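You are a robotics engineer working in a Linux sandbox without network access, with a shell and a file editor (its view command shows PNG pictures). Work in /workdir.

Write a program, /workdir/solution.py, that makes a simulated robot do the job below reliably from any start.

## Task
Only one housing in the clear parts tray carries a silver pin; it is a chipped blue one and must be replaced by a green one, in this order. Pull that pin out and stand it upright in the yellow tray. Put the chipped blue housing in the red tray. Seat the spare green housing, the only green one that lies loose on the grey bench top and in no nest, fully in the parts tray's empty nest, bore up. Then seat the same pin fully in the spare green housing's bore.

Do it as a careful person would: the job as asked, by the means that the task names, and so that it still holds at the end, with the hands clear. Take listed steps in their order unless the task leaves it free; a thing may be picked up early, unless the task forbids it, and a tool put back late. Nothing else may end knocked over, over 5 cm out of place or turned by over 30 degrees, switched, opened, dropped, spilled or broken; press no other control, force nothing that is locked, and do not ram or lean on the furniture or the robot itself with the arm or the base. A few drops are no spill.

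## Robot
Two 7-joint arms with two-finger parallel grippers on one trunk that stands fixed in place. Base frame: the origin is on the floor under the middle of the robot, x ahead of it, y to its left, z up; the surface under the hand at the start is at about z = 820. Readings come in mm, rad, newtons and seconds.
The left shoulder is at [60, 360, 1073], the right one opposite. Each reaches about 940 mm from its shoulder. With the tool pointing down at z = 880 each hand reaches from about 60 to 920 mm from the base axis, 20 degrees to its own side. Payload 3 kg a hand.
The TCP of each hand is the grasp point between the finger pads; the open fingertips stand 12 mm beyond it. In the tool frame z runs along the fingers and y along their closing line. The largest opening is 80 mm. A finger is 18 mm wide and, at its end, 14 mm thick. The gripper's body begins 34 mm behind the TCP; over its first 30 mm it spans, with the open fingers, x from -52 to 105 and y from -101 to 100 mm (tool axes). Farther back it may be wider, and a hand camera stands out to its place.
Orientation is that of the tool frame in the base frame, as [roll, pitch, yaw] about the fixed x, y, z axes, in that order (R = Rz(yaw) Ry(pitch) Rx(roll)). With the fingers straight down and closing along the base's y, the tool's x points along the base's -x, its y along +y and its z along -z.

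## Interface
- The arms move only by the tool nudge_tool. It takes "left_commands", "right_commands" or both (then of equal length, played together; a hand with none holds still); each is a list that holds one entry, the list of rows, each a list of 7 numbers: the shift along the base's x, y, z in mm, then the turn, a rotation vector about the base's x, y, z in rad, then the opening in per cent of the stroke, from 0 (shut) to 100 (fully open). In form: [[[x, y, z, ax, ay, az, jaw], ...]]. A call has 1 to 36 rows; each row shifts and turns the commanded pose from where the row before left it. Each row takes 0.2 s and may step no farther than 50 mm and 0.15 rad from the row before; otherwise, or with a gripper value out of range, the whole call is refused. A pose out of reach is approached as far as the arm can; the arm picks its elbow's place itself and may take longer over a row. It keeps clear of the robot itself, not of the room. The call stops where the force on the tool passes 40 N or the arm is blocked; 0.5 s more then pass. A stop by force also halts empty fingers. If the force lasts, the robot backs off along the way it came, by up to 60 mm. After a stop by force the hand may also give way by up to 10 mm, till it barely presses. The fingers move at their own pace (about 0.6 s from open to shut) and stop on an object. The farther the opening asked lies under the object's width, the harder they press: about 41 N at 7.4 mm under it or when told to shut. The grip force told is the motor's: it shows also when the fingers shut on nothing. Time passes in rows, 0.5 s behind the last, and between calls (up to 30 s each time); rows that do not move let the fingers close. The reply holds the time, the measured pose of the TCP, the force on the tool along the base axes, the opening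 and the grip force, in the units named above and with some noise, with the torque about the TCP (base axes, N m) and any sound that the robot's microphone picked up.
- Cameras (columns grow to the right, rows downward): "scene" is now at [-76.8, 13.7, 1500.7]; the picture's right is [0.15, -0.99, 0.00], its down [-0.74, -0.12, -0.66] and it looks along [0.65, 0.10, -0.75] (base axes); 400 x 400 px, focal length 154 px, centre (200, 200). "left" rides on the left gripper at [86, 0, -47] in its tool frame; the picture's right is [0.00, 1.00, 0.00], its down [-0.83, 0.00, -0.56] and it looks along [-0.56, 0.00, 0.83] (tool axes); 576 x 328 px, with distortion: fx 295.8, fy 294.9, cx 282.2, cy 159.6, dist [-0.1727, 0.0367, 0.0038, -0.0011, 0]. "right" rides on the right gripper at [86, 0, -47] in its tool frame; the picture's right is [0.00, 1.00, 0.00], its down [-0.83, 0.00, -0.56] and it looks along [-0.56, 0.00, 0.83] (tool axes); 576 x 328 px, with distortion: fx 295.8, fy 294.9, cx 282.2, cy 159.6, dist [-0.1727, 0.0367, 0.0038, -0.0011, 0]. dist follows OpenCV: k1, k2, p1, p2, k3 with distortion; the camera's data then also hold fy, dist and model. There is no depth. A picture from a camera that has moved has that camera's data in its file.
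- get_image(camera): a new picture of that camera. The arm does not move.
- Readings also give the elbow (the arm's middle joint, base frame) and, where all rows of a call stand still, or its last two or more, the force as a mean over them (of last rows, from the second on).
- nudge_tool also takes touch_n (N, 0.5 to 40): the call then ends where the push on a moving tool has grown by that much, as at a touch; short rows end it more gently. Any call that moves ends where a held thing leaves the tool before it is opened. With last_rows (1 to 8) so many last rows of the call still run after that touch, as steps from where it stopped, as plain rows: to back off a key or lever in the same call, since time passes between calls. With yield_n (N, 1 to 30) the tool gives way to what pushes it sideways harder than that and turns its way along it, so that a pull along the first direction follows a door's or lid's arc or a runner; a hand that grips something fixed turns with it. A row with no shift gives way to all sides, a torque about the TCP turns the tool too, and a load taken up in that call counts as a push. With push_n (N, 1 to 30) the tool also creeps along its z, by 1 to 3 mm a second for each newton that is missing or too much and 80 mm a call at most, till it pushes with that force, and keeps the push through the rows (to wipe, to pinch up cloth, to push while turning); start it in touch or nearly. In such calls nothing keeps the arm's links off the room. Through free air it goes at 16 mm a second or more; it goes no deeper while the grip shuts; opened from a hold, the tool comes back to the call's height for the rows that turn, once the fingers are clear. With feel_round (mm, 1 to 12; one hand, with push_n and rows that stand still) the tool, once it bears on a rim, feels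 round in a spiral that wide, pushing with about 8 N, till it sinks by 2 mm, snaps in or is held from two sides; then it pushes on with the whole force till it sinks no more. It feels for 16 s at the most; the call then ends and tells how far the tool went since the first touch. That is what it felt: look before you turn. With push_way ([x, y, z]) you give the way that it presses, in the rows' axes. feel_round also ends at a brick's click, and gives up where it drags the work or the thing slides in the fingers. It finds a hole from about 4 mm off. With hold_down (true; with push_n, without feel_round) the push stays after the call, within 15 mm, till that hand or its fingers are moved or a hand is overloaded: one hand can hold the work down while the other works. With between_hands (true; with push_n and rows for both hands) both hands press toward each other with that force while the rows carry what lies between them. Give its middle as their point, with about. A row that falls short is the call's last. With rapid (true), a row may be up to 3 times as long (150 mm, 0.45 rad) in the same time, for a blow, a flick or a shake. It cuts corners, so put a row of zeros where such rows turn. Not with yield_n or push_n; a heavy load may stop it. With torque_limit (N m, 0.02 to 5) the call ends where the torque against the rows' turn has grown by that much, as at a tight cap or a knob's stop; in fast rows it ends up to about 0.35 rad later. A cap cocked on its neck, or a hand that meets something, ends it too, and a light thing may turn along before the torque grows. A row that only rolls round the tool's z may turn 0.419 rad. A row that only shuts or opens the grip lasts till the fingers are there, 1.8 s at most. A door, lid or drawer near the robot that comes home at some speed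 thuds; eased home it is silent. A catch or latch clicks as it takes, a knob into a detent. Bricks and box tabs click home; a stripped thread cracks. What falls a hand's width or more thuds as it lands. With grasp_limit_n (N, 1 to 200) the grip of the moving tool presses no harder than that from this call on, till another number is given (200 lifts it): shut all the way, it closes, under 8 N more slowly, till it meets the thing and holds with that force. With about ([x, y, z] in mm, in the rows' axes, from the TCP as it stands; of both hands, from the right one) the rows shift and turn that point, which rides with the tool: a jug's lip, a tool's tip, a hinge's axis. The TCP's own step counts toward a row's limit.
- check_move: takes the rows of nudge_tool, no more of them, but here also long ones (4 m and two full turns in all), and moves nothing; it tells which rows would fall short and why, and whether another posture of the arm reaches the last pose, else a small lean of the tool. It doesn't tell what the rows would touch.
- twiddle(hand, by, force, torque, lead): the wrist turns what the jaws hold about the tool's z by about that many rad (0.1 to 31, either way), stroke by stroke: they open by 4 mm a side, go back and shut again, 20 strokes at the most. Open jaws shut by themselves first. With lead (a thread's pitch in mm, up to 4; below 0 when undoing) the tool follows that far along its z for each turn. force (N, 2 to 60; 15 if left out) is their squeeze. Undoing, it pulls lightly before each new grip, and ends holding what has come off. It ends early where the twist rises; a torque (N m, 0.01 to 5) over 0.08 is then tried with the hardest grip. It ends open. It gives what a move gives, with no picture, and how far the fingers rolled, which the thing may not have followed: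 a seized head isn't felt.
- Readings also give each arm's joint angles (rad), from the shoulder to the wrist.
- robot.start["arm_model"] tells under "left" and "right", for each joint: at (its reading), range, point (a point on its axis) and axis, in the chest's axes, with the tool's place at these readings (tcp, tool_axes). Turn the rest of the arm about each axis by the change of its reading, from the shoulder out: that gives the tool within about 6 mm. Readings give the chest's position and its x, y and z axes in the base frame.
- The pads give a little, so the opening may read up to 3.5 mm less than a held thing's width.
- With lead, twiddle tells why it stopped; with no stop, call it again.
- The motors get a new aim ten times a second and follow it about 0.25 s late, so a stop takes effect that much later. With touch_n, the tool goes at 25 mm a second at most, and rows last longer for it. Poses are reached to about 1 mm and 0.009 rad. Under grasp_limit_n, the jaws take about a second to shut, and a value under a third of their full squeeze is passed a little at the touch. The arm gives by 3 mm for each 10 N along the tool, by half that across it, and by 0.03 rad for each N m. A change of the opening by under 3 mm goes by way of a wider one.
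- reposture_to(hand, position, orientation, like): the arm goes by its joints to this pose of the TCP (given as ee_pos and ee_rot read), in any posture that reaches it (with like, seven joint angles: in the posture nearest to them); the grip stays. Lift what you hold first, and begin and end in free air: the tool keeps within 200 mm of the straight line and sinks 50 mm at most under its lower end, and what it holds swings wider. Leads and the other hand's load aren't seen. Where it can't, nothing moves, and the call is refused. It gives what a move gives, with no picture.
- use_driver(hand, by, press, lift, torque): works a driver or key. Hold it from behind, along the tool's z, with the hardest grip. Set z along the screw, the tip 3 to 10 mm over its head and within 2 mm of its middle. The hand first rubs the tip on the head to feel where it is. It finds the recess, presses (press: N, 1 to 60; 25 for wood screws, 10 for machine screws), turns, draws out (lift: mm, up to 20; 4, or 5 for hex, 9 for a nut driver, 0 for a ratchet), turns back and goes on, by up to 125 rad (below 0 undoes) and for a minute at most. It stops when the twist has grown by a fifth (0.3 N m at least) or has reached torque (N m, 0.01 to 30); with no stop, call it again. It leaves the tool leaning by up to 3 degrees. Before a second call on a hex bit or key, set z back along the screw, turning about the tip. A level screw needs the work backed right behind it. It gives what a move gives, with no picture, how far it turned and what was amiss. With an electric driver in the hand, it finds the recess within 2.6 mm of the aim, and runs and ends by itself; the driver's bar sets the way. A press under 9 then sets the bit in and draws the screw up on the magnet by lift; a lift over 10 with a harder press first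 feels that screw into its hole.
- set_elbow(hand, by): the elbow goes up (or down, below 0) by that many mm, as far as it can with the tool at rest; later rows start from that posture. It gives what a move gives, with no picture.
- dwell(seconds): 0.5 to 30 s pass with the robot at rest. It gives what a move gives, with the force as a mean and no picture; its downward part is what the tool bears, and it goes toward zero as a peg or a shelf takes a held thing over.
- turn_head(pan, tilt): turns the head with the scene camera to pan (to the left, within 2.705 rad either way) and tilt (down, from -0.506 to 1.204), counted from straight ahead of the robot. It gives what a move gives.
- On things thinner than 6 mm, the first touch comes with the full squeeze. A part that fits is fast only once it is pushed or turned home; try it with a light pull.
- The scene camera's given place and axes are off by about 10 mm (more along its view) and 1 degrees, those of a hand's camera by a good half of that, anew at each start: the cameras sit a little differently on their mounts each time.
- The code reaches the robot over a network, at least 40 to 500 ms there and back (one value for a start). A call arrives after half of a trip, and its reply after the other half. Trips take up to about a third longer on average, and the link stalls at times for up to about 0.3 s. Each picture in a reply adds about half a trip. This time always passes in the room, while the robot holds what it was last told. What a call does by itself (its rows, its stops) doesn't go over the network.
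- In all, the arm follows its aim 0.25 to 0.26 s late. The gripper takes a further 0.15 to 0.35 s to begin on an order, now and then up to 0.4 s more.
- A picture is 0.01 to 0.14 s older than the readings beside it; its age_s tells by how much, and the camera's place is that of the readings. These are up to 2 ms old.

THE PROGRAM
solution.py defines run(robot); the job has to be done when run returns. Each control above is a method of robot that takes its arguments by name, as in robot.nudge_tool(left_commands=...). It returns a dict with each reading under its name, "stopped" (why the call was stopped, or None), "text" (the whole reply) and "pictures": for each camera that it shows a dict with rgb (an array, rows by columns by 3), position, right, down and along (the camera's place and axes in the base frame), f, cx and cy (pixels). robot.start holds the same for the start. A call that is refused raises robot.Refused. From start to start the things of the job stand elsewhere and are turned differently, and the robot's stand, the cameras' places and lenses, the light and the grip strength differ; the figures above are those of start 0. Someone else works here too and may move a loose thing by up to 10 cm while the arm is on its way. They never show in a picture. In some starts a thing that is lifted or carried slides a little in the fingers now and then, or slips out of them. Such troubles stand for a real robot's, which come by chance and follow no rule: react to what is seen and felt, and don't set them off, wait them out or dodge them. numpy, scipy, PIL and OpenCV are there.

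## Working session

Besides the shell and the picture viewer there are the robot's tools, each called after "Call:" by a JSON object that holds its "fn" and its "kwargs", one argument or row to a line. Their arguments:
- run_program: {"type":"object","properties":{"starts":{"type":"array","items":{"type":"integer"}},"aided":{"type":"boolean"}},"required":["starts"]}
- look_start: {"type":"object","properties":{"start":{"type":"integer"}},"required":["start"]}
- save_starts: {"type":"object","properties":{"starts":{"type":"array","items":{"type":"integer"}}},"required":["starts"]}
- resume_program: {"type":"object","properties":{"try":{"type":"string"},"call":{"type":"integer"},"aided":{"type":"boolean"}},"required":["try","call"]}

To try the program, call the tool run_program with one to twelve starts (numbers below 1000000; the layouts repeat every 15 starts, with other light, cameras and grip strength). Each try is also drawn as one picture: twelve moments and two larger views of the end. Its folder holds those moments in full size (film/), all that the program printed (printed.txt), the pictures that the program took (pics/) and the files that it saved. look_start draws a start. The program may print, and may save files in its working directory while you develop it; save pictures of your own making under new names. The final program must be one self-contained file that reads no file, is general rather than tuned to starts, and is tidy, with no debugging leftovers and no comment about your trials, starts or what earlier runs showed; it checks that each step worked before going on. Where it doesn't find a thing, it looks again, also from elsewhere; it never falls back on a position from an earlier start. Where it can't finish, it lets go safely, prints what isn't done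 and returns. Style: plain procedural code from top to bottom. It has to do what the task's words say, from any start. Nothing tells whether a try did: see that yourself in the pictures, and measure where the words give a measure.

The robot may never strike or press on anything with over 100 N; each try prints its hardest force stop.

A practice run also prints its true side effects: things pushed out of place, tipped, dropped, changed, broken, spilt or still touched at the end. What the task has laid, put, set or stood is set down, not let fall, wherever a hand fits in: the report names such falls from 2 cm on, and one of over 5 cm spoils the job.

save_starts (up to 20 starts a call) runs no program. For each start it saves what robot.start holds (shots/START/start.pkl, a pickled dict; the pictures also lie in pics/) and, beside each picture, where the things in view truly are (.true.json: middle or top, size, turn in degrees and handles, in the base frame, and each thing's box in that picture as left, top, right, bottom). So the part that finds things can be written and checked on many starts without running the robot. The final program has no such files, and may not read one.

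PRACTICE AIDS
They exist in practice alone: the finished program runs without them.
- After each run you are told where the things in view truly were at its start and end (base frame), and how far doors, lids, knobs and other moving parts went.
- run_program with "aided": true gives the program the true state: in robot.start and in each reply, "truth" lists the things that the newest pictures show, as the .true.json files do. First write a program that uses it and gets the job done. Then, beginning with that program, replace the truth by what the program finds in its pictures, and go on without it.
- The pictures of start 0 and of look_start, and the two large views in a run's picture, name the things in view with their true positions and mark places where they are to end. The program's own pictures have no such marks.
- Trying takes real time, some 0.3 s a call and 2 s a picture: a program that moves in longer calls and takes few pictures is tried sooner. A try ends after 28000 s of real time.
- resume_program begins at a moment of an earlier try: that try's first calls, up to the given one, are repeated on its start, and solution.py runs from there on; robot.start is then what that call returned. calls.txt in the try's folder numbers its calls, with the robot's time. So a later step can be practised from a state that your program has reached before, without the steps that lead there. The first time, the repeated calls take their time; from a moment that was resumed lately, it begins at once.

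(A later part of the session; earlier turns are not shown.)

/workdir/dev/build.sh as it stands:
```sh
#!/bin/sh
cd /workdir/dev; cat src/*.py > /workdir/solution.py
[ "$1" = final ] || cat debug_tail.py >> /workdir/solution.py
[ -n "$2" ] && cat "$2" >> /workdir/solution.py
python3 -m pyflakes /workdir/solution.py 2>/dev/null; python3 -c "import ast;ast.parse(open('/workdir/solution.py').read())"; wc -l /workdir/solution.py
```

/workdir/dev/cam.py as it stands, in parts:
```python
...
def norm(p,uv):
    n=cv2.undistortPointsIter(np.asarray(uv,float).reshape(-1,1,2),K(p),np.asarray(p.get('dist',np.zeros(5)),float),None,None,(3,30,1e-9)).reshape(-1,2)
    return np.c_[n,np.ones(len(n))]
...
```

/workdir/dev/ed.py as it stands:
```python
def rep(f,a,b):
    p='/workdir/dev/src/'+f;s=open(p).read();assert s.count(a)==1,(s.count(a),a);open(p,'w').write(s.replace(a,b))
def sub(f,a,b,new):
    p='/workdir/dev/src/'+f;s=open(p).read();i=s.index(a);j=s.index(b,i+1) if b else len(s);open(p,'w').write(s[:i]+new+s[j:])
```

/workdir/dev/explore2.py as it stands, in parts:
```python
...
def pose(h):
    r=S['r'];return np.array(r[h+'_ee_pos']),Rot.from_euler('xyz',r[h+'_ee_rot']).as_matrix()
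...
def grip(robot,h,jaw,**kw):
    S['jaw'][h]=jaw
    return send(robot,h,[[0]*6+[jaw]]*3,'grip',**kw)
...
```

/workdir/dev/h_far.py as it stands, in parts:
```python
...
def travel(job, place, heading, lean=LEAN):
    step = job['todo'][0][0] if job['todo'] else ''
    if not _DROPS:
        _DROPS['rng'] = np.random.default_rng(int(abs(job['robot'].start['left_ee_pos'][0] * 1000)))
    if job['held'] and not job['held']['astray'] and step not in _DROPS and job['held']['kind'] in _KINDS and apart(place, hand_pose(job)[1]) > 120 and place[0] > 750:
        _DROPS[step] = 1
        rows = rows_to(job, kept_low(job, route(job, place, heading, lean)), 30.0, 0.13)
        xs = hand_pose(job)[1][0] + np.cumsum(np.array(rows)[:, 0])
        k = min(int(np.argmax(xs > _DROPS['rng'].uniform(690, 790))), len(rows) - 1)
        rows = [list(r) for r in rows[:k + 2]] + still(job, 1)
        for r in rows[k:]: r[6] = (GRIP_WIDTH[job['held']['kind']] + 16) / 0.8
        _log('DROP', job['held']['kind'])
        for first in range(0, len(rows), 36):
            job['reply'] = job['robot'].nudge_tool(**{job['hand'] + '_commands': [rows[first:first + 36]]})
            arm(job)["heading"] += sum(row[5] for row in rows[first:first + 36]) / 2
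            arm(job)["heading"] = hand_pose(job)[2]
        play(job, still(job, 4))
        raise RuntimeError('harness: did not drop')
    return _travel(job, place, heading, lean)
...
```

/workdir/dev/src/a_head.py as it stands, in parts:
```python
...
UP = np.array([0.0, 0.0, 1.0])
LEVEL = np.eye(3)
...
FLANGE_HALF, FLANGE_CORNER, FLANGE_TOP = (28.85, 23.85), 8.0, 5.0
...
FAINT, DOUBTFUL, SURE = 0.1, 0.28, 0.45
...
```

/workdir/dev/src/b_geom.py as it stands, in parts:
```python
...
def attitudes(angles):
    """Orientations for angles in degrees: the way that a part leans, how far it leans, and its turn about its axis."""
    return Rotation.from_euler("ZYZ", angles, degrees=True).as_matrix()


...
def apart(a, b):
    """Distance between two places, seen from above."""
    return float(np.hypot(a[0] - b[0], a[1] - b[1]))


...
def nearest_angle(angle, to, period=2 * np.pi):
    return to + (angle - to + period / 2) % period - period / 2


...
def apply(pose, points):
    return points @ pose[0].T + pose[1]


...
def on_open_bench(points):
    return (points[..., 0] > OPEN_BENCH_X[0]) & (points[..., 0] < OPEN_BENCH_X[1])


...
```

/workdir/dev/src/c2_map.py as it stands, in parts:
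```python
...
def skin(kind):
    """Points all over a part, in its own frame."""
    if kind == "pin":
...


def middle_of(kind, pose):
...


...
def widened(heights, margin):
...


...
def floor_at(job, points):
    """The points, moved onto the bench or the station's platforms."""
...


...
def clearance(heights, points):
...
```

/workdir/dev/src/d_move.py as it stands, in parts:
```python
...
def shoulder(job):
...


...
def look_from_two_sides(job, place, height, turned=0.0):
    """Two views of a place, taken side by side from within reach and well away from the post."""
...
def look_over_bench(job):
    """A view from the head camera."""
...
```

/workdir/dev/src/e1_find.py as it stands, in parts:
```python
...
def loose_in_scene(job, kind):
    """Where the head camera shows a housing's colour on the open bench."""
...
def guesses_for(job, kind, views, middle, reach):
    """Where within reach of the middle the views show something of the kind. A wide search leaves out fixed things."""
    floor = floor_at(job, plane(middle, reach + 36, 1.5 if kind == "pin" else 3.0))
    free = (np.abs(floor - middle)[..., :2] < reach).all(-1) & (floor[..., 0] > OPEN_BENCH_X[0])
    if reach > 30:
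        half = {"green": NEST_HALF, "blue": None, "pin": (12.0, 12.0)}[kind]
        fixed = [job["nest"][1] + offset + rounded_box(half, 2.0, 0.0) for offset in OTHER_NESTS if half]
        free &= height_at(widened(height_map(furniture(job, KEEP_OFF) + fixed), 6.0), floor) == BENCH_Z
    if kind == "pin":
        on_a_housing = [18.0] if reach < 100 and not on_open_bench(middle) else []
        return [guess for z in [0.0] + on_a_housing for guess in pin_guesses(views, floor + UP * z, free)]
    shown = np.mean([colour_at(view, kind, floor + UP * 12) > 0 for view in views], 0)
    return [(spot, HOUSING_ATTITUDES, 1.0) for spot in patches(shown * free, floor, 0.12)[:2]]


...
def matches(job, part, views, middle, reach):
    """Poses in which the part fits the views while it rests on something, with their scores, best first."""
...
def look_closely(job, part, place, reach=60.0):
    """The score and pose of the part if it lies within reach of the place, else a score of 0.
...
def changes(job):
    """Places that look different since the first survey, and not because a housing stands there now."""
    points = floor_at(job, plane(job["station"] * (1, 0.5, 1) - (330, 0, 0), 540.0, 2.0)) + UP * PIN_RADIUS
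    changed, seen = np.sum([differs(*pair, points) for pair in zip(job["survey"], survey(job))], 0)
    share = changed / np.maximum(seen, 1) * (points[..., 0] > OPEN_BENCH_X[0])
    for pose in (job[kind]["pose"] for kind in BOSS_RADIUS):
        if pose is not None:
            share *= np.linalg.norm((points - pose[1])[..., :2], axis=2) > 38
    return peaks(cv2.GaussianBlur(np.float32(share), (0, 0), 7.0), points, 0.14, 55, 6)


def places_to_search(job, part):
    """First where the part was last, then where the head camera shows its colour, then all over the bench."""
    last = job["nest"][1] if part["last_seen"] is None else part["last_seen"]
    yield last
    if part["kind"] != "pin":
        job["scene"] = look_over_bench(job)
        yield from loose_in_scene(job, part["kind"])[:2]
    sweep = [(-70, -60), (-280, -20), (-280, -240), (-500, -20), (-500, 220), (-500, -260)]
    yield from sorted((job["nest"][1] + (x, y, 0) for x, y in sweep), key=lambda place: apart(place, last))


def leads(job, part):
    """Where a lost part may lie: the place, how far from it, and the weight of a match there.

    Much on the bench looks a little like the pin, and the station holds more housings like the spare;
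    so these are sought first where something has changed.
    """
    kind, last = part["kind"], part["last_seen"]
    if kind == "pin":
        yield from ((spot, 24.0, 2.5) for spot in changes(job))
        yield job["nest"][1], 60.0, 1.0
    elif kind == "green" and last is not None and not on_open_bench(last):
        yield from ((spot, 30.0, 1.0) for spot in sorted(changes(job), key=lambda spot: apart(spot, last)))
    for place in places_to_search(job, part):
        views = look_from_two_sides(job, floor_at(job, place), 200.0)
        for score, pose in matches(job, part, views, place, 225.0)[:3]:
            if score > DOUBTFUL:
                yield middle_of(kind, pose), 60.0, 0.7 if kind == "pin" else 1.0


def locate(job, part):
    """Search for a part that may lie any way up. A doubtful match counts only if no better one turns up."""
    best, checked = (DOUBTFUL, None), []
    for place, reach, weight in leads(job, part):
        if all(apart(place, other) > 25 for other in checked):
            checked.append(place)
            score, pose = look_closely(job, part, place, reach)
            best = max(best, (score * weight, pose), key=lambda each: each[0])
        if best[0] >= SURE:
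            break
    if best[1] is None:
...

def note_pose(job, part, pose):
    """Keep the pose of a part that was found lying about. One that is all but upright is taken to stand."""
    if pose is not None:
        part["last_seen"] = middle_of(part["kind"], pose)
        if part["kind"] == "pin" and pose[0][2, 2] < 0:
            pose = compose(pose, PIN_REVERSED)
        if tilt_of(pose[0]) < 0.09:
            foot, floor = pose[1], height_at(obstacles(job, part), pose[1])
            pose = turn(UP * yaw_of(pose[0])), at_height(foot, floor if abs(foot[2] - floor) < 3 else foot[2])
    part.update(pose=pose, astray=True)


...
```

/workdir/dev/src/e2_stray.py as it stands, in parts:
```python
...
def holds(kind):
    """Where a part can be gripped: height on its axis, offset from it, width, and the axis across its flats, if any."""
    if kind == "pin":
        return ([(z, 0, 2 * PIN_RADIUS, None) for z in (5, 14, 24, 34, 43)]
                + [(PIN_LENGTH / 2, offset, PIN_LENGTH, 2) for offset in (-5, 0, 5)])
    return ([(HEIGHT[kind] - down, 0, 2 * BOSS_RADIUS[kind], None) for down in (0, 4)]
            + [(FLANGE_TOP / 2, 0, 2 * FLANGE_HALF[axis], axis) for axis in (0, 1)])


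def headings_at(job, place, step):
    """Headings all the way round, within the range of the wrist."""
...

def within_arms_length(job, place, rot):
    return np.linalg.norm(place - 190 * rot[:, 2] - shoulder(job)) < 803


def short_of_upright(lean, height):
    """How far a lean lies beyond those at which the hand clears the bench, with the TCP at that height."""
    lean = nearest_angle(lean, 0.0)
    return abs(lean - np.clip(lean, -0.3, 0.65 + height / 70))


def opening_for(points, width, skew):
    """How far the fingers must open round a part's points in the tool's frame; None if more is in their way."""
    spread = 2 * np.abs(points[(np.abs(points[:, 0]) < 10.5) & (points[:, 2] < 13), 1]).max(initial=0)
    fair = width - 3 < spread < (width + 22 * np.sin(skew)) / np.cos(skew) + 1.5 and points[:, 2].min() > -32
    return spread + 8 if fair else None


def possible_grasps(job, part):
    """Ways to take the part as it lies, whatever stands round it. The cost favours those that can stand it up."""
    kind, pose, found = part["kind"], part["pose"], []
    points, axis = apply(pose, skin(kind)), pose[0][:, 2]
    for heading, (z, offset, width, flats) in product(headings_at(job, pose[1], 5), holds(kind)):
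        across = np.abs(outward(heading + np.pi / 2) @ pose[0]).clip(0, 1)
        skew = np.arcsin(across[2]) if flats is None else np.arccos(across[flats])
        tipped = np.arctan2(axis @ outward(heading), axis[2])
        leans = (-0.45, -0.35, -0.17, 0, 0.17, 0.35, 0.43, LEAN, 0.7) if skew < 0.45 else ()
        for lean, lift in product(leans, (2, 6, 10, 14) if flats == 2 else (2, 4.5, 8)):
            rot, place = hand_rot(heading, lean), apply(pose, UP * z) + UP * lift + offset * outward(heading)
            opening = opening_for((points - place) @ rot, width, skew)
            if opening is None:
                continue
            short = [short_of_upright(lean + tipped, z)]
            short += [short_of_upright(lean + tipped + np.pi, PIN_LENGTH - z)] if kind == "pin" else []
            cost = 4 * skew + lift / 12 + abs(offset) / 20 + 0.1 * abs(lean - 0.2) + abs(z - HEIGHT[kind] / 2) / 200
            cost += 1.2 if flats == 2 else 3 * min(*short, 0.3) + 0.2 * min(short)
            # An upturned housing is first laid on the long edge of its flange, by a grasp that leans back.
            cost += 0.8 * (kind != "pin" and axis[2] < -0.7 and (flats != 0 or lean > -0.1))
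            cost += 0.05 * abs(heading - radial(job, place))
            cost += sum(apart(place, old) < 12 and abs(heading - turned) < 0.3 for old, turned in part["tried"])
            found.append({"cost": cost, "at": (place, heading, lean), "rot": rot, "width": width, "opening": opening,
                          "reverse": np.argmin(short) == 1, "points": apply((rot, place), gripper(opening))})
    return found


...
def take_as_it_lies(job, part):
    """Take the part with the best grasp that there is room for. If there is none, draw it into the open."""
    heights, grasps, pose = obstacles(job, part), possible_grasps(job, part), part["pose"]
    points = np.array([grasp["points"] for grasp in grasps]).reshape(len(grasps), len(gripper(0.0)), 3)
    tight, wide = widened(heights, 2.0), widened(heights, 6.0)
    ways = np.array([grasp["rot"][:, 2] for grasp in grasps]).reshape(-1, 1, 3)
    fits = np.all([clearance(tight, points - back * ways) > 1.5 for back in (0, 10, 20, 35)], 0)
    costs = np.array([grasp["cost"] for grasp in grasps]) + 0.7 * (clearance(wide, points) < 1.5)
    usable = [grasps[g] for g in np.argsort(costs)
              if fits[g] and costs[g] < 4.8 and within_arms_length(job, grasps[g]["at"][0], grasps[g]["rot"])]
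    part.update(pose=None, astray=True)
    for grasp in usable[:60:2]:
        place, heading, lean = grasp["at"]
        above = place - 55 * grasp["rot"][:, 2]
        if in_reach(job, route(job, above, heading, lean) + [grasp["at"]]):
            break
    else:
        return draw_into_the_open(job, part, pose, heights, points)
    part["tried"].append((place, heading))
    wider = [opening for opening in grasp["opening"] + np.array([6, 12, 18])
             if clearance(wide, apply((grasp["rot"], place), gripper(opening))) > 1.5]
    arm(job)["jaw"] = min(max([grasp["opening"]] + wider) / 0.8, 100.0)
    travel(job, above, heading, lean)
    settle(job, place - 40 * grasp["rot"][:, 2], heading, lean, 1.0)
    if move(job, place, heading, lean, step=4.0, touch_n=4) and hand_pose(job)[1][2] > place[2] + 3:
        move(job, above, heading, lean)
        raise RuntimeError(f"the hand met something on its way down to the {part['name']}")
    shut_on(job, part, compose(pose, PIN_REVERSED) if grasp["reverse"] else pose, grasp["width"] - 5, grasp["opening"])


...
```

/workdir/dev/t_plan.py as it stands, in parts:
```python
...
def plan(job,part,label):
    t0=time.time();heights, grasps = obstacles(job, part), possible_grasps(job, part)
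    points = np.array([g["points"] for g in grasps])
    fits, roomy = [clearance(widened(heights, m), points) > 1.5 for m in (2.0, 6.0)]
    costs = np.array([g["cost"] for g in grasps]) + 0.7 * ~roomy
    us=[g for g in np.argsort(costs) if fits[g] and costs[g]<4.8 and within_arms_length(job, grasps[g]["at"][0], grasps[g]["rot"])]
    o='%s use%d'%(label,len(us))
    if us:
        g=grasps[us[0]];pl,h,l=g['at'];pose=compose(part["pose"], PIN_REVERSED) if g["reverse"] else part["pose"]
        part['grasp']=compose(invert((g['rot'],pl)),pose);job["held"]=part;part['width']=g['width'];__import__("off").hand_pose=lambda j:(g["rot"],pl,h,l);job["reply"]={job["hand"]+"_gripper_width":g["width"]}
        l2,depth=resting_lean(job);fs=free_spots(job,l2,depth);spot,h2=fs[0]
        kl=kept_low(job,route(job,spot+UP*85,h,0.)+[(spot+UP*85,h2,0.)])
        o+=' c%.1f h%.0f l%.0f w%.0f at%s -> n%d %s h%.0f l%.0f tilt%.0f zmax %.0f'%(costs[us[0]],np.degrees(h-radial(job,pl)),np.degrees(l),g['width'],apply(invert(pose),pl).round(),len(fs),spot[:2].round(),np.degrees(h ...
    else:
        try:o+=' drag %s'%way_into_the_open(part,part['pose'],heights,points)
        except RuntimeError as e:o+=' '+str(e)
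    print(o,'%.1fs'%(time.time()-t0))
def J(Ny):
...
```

View /tmp/a.png

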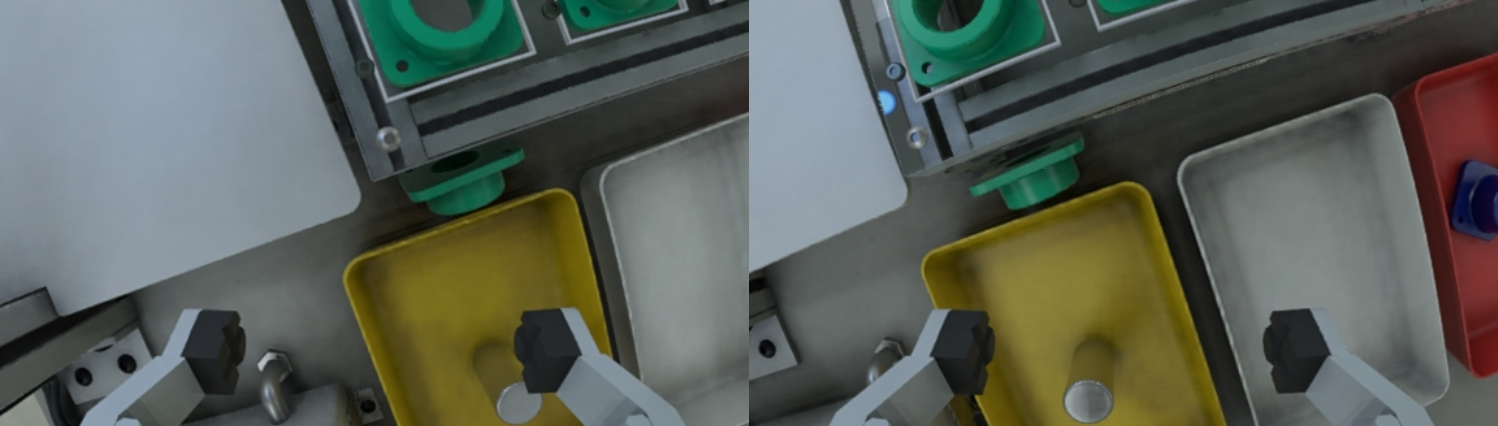

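```bash
cd /workdir/dev; PYTHONPATH=. python3 - <<'E'
from ed import *
rep('e2_stray.py','''            + [(FLANGE_TOP / 2, 0, 2 * FLANGE_HALF[axis], axis) for axis in (0, 1)])''',
'''            + [(FLANGE_TOP / 2, offset, 2 * FLANGE_HALF[axis], axis) for axis in (0, 1) for offset in (-5, 0, 5)])''')
sub('e2_stray.py','def opening_for(','def possible_grasps','''def opening_for(points, width, skew):
    """How far the fingers must open round a part's points in the tool's frame; None if they get no fair grip."""
    between = points[np.abs(points[:, 0]) < 10.5]
    gripped, spread = [2 * np.abs(between[between[:, 2] < depth, 1]).max(initial=0) for depth in (8.5, 13)]
    fair = gripped > width - 3 and spread < (width + 22 * np.sin(skew)) / np.cos(skew) + 1.5
    return spread + 8 if fair and points[:, 2].min() > -32 else None


''')
rep('e2_stray.py','(2, 6, 10, 14) if flats == 2 else (2, 4.5, 8)','(2, 4.5, 8) if flats is None else (2, 5, 9, 13, 17)')
E
cat > t_gap.py <<'E'
from t_plan import *
for Ny,x,y,ang in [(129,700.3,131.6,(180,98,90)),(129,702,133,(180,103,90)),(179,697,162,(180,103,90)),(179,703,157,(10,103,90)),(179,699,167,(0,123,90)),(-71,702,-100,(180,103,90)),(-71,702,-200,(0,103,90)),(179,705,241,(180,105,90)),(79,701,40,(180,103,0)),(79,701,40,(0,103,0))]:
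    job,N=J(Ny);rot=attitudes([ang])[0];part=job['green'];p=apply((rot,-rot@UP*10),skin('green'));c=np.array([x,y,820-p[:,2].min()]);part['pose']=(rot,c-rot@UP*10)
    job['pin']['pose']=(LEVEL,N+(-281,16,-63))
    plan(job,part,'%d %s %s'%(Ny,c.round(),ang))
E
PYTHONPATH=. python3 - <<'E'
s=open('t_plan.py').read()
s=s.replace('''    fits, roomy = [clearance(widened(heights, m), points) > 1.5 for m in (2.0, 6.0)]
''','''    ways = np.array([grasp["rot"][:, 2] for grasp in grasps]).reshape(-1, 1, 3)
    fits = np.all([clearance(widened(heights,2.), points - back * ways) > 1.5 for back in (0, 10, 20, 35)], 0);roomy=clearance(widened(heights,6.), points) > 1.5
''')
open('t_plan.py','w').write(s)
E
python3 t_gap.py; python3 t_plan.py; grep -E "matches|changes|grasp_heading|way_into" /workdir/runs/024_start68/log.txt | tail -32 | cut -c1-170
```

```text
129 [700. 132. 843.] (180, 98, 90) use10 c2.6 h20 l29 w58 at[0. 6. 7.] -> n977 [391.   0.] h80 l34 tilt103 zmax 934 2.1s
129 [702. 133. 842.] (180, 103, 90) use0 drag [ -6.51 -15.71   0.  ] 1.6s
179 [697. 162. 842.] (180, 103, 90) use23 c3.0 h15 l29 w58 at[-0. 10.  5.] -> n966 [391.   0.] h80 l29 tilt103 zmax 938 2.1s
179 [703. 157. 842.] (10, 103, 90) use19 c3.5 h20 l25 w58 at[-1. 10.  5.] -> n966 [391.   0.] h80 l25 tilt103 zmax 938 2.0s
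179 [699. 167. 842.] (0, 123, 90) use44 c2.9 h15 l25 w58 at[-0.  7.  4.] -> n928 [391.   0.] h80 l44 tilt104 zmax 920 1.6s
-71 [ 702. -100.  842.] (180, 103, 90) use2 c3.5 h-200 l-10 w58 at[ 0. 14.  4.] -> n587 [391.   0.] h-80 l59 tilt34 zmax 942 1.6s
-71 [ 702. -200.  842.] (0, 103, 90) use22 c3.0 h-15 l20 w58 at[-0. 10.  5.] -> n719 [391.   0.] h-80 l20 tilt103 zmax 938 1.5s
179 [705. 241. 842.] (180, 105, 90) use0 drag [-17.   0.   0.] 1.5s
79 [701.  40. 847.] (180, 103, 0) use11 c3.0 h25 l20 w48 at[-10.  -0.   5.] -> n813 [391.   0.] h80 l62 tilt145 zmax 943 1.7s
79 [701.  40. 847.] (0, 103, 0) use64 c2.7 h25 l20 w48 at[-14.  -0.   4.] -> n694 [351. -40.] h80 l-26 tilt149 zmax 942 1.6s
79 pin (-500, -100, 832.5) (30, 90) use3974 c0.7 h81 l-26 w25 at[-4.  0. 34.] -> n814 [371. -20.] h80 l64 tilt2 zmax 905 3.6s
179 pin (-281, 16, 836.5) (30, 90) use1049 c1.5 h-42 l0 w48 at[-2.  0. 24.] -> n884 [391.   0.] h-17 l-1 tilt90 zmax 905 3.2s
79 pin (-281, -30, 836.5) (0, 90) use49 c2.7 h118 l10 w48 at[-13.   5.  24.] -> n1000 [391.   0.] h155 l1 tilt90 zmax 905 2.9s
79 pin (-214, -30, 836.5) (0, 90) use0 drag [-60.   0.   0.] 8.1s
-71 pin (-360, 16, 836.5) (90, 90) use22 c2.7 h-32 l40 w48 at[-13.   5.  24.] -> n668 [391.   0.] h-57 l1 tilt89 zmax 905 4.1s
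79 pin (-55, -52, 903) (-65, 90) use615 c1.5 h140 l-20 w25 at[-4.  0. 43.] -> n812 [391.   0.] h80 l69 tilt2 zmax 939 4.5s
-71 pin (-50, -40, 903) (90, 90) use1207 c1.4 h-107 l0 w25 at[-2.  0. 24.] -> n623 [391.   0.] h-155 l2 tilt88 zmax 936 3.2s
79 pin (-59, 70, 893) (20, 90) use764 c1.8 h124 l10 w48 at[-2.  5. 24.] -> n833 [391.   0.] h80 l50 tilt89 zmax 929 3.1s
79 pin (-173, 0, 832.5) (90, 90) use4 c3.5 h203 l-26 w48 at[-13.  -5.  24.] -> n958 [391.   0.] h201 l-1 tilt90 zmax 927 3.2s
79 pin (-173, 110, 832.5) (90, 90) use0 drag [ -0. -41.   0.] 6.0s
129 pin (-250, 99, 832.5) (90, 90) use0 drag [ -0. -29.   0.] 5.2s
129 pin (-120, 166, 892.5) (90, 90) use70 c0.9 h275 l-20 w25 at[-4.  0. 43.] -> n804 [391.   0.] h80 l69 tilt2 zmax 970 4.3s
79 green (-500, -100, 842) (30, 103) use2718 c1.5 h78 l-10 w40 at[-2.  0. 20.] -> n813 [371. -20.] h80 l66 tilt27 zmax 905 2.5s
79 green (-500, -100, 842) (-30, 103) use2714 c1.4 h19 l-10 w40 at[ 0.  2. 20.] -> n812 [371. -20.] h80 l64 tilt30 zmax 905 2.4s
-71 green (-500, -100, 830) (30, 180) use3225 c1.7 h-90 l-26 w58 at[0. 0. 0.] -> n609 [391.   0.] h-80 l51 tilt103 zmax 905 3.5s
179 green (-281, -124, 834) (30, 180) use2010 c1.6 h-30 l-10 w58 at[0. 0. 0.] -> n807 [391.   0.] h80 l60 tilt110 zmax 905 4.1s
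179 green (-281, -124, 834) (100, 180) use1633 c2.2 h40 l-10 w58 at[ 0.  0. -6.] -> n799 [391.   0.] h80 l61 tilt109 zmax 905 4.5s
79 green (-219, 51, 834) (0, 0) use0 drag [26.79 11.1   0.  ] 9.8s
79 blue (-60, -25, 910) (100, 23) use801 c0.4 h119 l-10 w36 at[-1.  0. 25.] -> n1002 [391.   0.] h80 l13 tilt1 zmax 953 3.8s
#381   PIC 120 ate>locate>leads>changes>survey>look_down_on short[727, 190, 914] y-109.0 t0 chipp[589, -84, 835] y-127.0 t0 spare[871, 179, 897] y-90.0 t0
        changes [array([425.3, -98.3, 834.5]), array([681.3, 197.7, 834.5]), array([489.3, 207.7, 834.5]), array([489.3, 151.7, 834.5]), array([677.3, 141.7, 834.5]), arr
        matches pin []
        matches pin []
        matches pin ['0.11 [483.5 232.5 850.3] t20']
        matches pin []
        matches pin []
        matches pin ['0.07 [678.6 126.9 850.4] t73']
        matches pin []
        matches pin ['0.05 [691.8 231.8 884.3] t91']
        matches pin ['0.41 [823.5 191.  903.9] t97', '0.38 [918.7 191.5 918.3] t88', '0.37 [872.8 119.5 897.2] t88']
        matches pin ['0.17 [873.7 174.  926. ] t23', '0.12 [865.3 119.6 920.8] t21']
        matches pin ['0.50 [726.9 190.8 914. ] t0', '0.41 [770.8  42.3 900.9] t95', '0.40 [770.7 119.3 899. ] t95']
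        matches pin ['0.46 [726.9 190.6 913.4] t0', '0.32 [767.8 200.1 899.3] t91', '0.21 [768.8 132.4 915.1] t77']
        matches pin ['0.30 [772.    0.4 906.4] t77', '0.29 [772.5  42.5 925. ] t105', '0.25 [772.3  68.  924.5] t105']
        matches pin ['0.23 [772.4  43.5 922.9] t107', '0.23 [820.9   5.1 898.4] t89', '0.22 [772.6  68.  924.8] t106']
        matches pin ['0.45 [820.5 182.3 901.7] t90', '0.29 [772.4 148.1 924.5] t106', '0.29 [772.3 123.1 924.2] t106']
        matches pin ['0.35 [819.6 182.8 900.9] t86', '0.24 [772.4 148.  924.8] t106', '0.22 [772.1 123.  923.7] t105']
        matches pin ['0.57 [727.2 190.6 914.8] t0', '0.47 [820.4 185.1 904.7] t91', '0.46 [919.6 193.3 903.8] t93']
        matches pin ['0.31 [827.8 199.  920.7] t101', '0.29 [777.4 157.  916.4] t91', '0.29 [776.5 140.6 904.8] t102']
        matches pin ['0.27 [775.4 120.9 896.9] t93', '0.24 [867.1 122.6 898. ] t92', '0.23 [822.2 192.3 914.9] t89']
        matches pin ['0.41 [920.9 191.3 902.2] t94', '0.31 [966.6 141.1 903.3] t88', '0.31 [920.4 200.7 918.2] t89']
        matches pin ['0.32 [920.2 191.8 897. ] t88', '0.24 [967.3 136.7 897.5] t88', '0.17 [874.4 174.1 924.5] t24']
        matches pin ['0.28 [587.5 -62.4 852.8] t21', '0.23 [597.1 -64.7 836.3] t108', '0.21 [700.7 366.2 887.4] t1']
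        matches pin []
        matches pin ['0.46 [746.3  16.3 923.3] t20', '0.24 [763.1  38.4 907.7] t62', '0.24 [769.7  67.3 931.6] t57']
        matches pin ['0.36 [769.7  78.7 898.1] t92', '0.28 [764.5 -10.6 920.1] t89', '0.28 [765.7  51.2 921.5] t99']
        matches pin ['0.21 [766.2  -3.2 916.1] t87', '0.20 [766.2  40.4 915.4] t87', '0.14 [753.9  10.6 915.2] t91']
        matches pin ['0.27 [578.7 -60.3 843.6] t135', '0.24 [562.4 -34.5 864.7] t38', '0.22 [561.6 -32.6 871.1] t26']
        matches pin ['0.15 [557.7 527.4 847.8] t85', '0.14 [540.7 523.1 858.8] t116', '0.10 [534.  273.7 873. ] t81']
        matches pin ['0.23 [492.9 142.9 872. ] t17', '0.17 [526.7 106.2 850.5] t58', '0.16 [587.1 -75.5 836.5] t95']
        grasp_heading -0.24881416602580947
```

```bash
cd /workdir/dev; PYTHONPATH=. python3 - <<'E'
from ed import *
rep('e2_stray.py','for axis in (0, 1) for offset in (-5, 0, 5)])','for axis in (0, 1) for offset in (-7, 0, 7)])')
rep('e2_stray.py','''    for heading, (z, offset, width, flats) in product(headings_at(job, pose[1], 5), holds(kind)):
''','''    headings, level_axis = headings_at(job, pose[1], 5), pose[0][:, np.abs(pose[0][2]).argmin()]
    headings += nearest_angle(np.arctan2(level_axis[1], level_axis[0]) - headings[0], 0.0, np.radians(5))
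    for heading, (z, offset, width, flats) in product(headings, holds(kind)):
''')
rep('e1_find.py','points, 0.14, 55, 6)','points, 0.14, 42, 10)')
E
python3 t_gap.py; cat t_cov.py
```

```text
129 [700. 132. 843.] (180, 98, 90) use15 c2.6 h20 l29 w58 at[0. 6. 9.] -> n977 [391.   0.] h80 l34 tilt103 zmax 934 2.9s
129 [702. 133. 842.] (180, 103, 90) use13 c2.7 h19 l29 w58 at[0. 6. 8.] -> n980 [391.   0.] h80 l29 tilt103 zmax 934 2.6s
179 [697. 162. 842.] (180, 103, 90) use21 c3.0 h17 l25 w58 at[ 0. 18.  5.] -> n1009 [391.   0.] h80 l25 tilt103 zmax 946 1.8s
179 [703. 157. 842.] (10, 103, 90) use21 c3.4 h18 l20 w58 at[-0. 17. -1.] -> n1011 [391.   0.] h80 l20 tilt103 zmax 946 1.7s
179 [699. 167. 842.] (0, 123, 90) use43 c1.9 h17 l25 w58 at[0. 5. 7.] -> n847 [391.   0.] h80 l44 tilt104 zmax 917 1.8s
-71 [ 702. -100.  842.] (180, 103, 90) use13 c2.7 h-22 l29 w58 at[0. 6. 8.] -> n683 [391.   0.] h-80 l29 tilt103 zmax 934 1.7s
-71 [ 702. -200.  842.] (0, 103, 90) use20 c2.7 h-14 l25 w58 at[ 0. 17. -1.] -> n728 [391.   0.] h-80 l25 tilt103 zmax 946 1.8s
179 [705. 241. 842.] (180, 105, 90) use0 drag [-17.   0.   0.] 1.5s
79 [701.  40. 847.] (180, 103, 0) use32 c2.4 h27 l29 w48 at[-4.  0.  9.] -> n983 [391.   0.] h80 l29 tilt103 zmax 936 2.2s
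79 [701.  40. 847.] (0, 103, 0) use57 c2.5 h27 l25 w48 at[-4.  0.  9.] -> n690 [351. -40.] h80 l-26 tilt153 zmax 931 2.6s
from t_plan import *
def outcome(job,part):
    heights, grasps = obstacles(job, part), possible_grasps(job, part)
    points = np.array([g["points"] for g in grasps])
    fits, roomy = [clearance(widened(heights, m), points) > 1.5 for m in (2.0, 6.0)]
    costs = np.array([g["cost"] for g in grasps]) + 0.7 * ~roomy
    us=[g for g in np.argsort(costs) if fits[g] and costs[g]<4.8 and within_arms_length(job, grasps[g]["at"][0], grasps[g]["rot"])]
    if us:
        g=grasps[us[0]];return 'n%d h%.0f l%.0f w%.0f z%.0f'%(len(us),np.degrees(g['at'][1]),np.degrees(g['at'][2]),g['width'],g['at'][0][2]-middle_of(part['kind'],part['pose'])[2])
    try:return 'drag %s'%way_into_the_open(part,part['pose'],heights,points)[:2].round()
    except RuntimeError as e:return 'NONE'
if __name__=='__main__':
  for y in (16,-50,-124,100,140):
    o=[]
    for x,yaw in ((-181,90),(-174,90),(-164,90),(-172,70)):
        job,N=J(129);rot=attitudes([(yaw,90,0)])[0];c=N*(1,1,0)+(x,y,832.5);part=job['pin'];part['pose']=(rot,c-rot@UP*24)
        o.append(outcome(job,part))
    print(y,' | '.join(o))
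```

```bash
cd /workdir/dev; PYTHONPATH=. python3 - <<'E'
from ed import *
sub('e1_find.py','def places_to_search(','def note_pose(','''def places_to_search(job, part):
    """First where a housing was last, then where the head camera shows its colour, then all over the bench."""
    last = job["nest"][1] if part["last_seen"] is None else part["last_seen"]
    yield last
    job["scene"] = look_over_bench(job)
    yield from loose_in_scene(job, part["kind"])[:2]
    sweep = [(-70, -60), (-280, -20), (-280, -240), (-500, -20), (-500, 220), (-500, -260)]
    yield from sorted((job["nest"][1] + (x, y, 0) for x, y in sweep), key=lambda place: apart(place, last))


def housing_leads(job, part):
    """Where a housing may lie, and how far from there. A spare lost among its like is told by what has changed."""
    last = part["last_seen"]
    if part["kind"] == "green" and last is not None and not on_open_bench(last):
        yield from ((spot, 30.0) for spot in sorted(changes(job), key=lambda spot: apart(spot, last)))
    for place in places_to_search(job, part):
        views = look_from_two_sides(job, floor_at(job, place), 200.0)
        found = matches(job, part, views, place, 225.0)
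        yield from ((middle_of(part["kind"], pose), 60.0) for score, pose in found if score > DOUBTFUL)


def pin_leads(job):
    """The pin has no colour, and much on the bench looks a little like it; so it is sought where things have changed."""
    changed = changes(job)
    return [(spot, 24.0) for spot in changed] + [(job["nest"][1], 30.0)] + [(spot, 60.0) for spot in changed]


def locate(job, part):
    """Search for a part that may lie any way up. A doubtful match counts only if no better one turns up."""
    best = (DOUBTFUL, None)
    for place, reach in pin_leads(job) if part["kind"] == "pin" else housing_leads(job, part):
        score, pose = look_closely(job, part, place, reach)
        # A faint match counts for more right where something has changed.
        best = max(best, (score * (2.5 if reach < 30 else 1.0), pose), key=lambda each: each[0])
        if best[0] >= SURE:
            break
    if best[1] is None:
        raise RuntimeError(f"the {part['name']} was not found")
    note_pose(job, part, best[1])


''')
rep('e1_find.py','on_a_housing = [18.0] if reach < 100 and not on_open_bench(middle) else []','on_a_housing = [] if on_open_bench(middle) else [18.0]')
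sub('e2_stray.py','def within_arms_length(','def short_of_upright','''def arm_has_room(job, place, rot):
    """Whether the wrist is within reach, and not so far round the post that the forearm would meet it."""
    wrist, nest = place - 190 * rot[:, 2], job["nest"][1]
    return np.linalg.norm(wrist - shoulder(job)) < 803 and (wrist[0] < nest[0] - 220 or wrist[1] < nest[1] + 135)


''')
E
sed -i 's/within_arms_length/arm_has_room/' src/*.py t_*.py; awk 'length>120{print FILENAME": "FNR}' src/*.py; grep -n "arm_has_room" src/*.py
```

```text
src/e1_find.py: 198
src/e2_stray.py:19:def arm_has_room(job, place, rot):
src/e2_stray.py:93:              if fits[g] and costs[g] < 4.8 and arm_has_room(job, grasps[g]["at"][0], grasps[g]["rot"])]
src/e2_stray.py:145:        if clearance(wide, path) > 1.5 and arm_has_room(job, place, rot):
```

```bash
cd /workdir/dev; PYTHONPATH=. python3 - <<'E'
from ed import *
rep('e1_find.py','''    """The pin has no colour, and much on the bench looks a little like it; so it is sought where things have changed."""''','''    """The pin has no colour, and much looks a little like it; so it is sought where things have changed."""''')
E
sed -i 's/uniform(690, 790)/uniform(690, 830)/' h_far.py; ./build.sh dev h_far.py
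```

```text
1619 /workdir/solution.py
```

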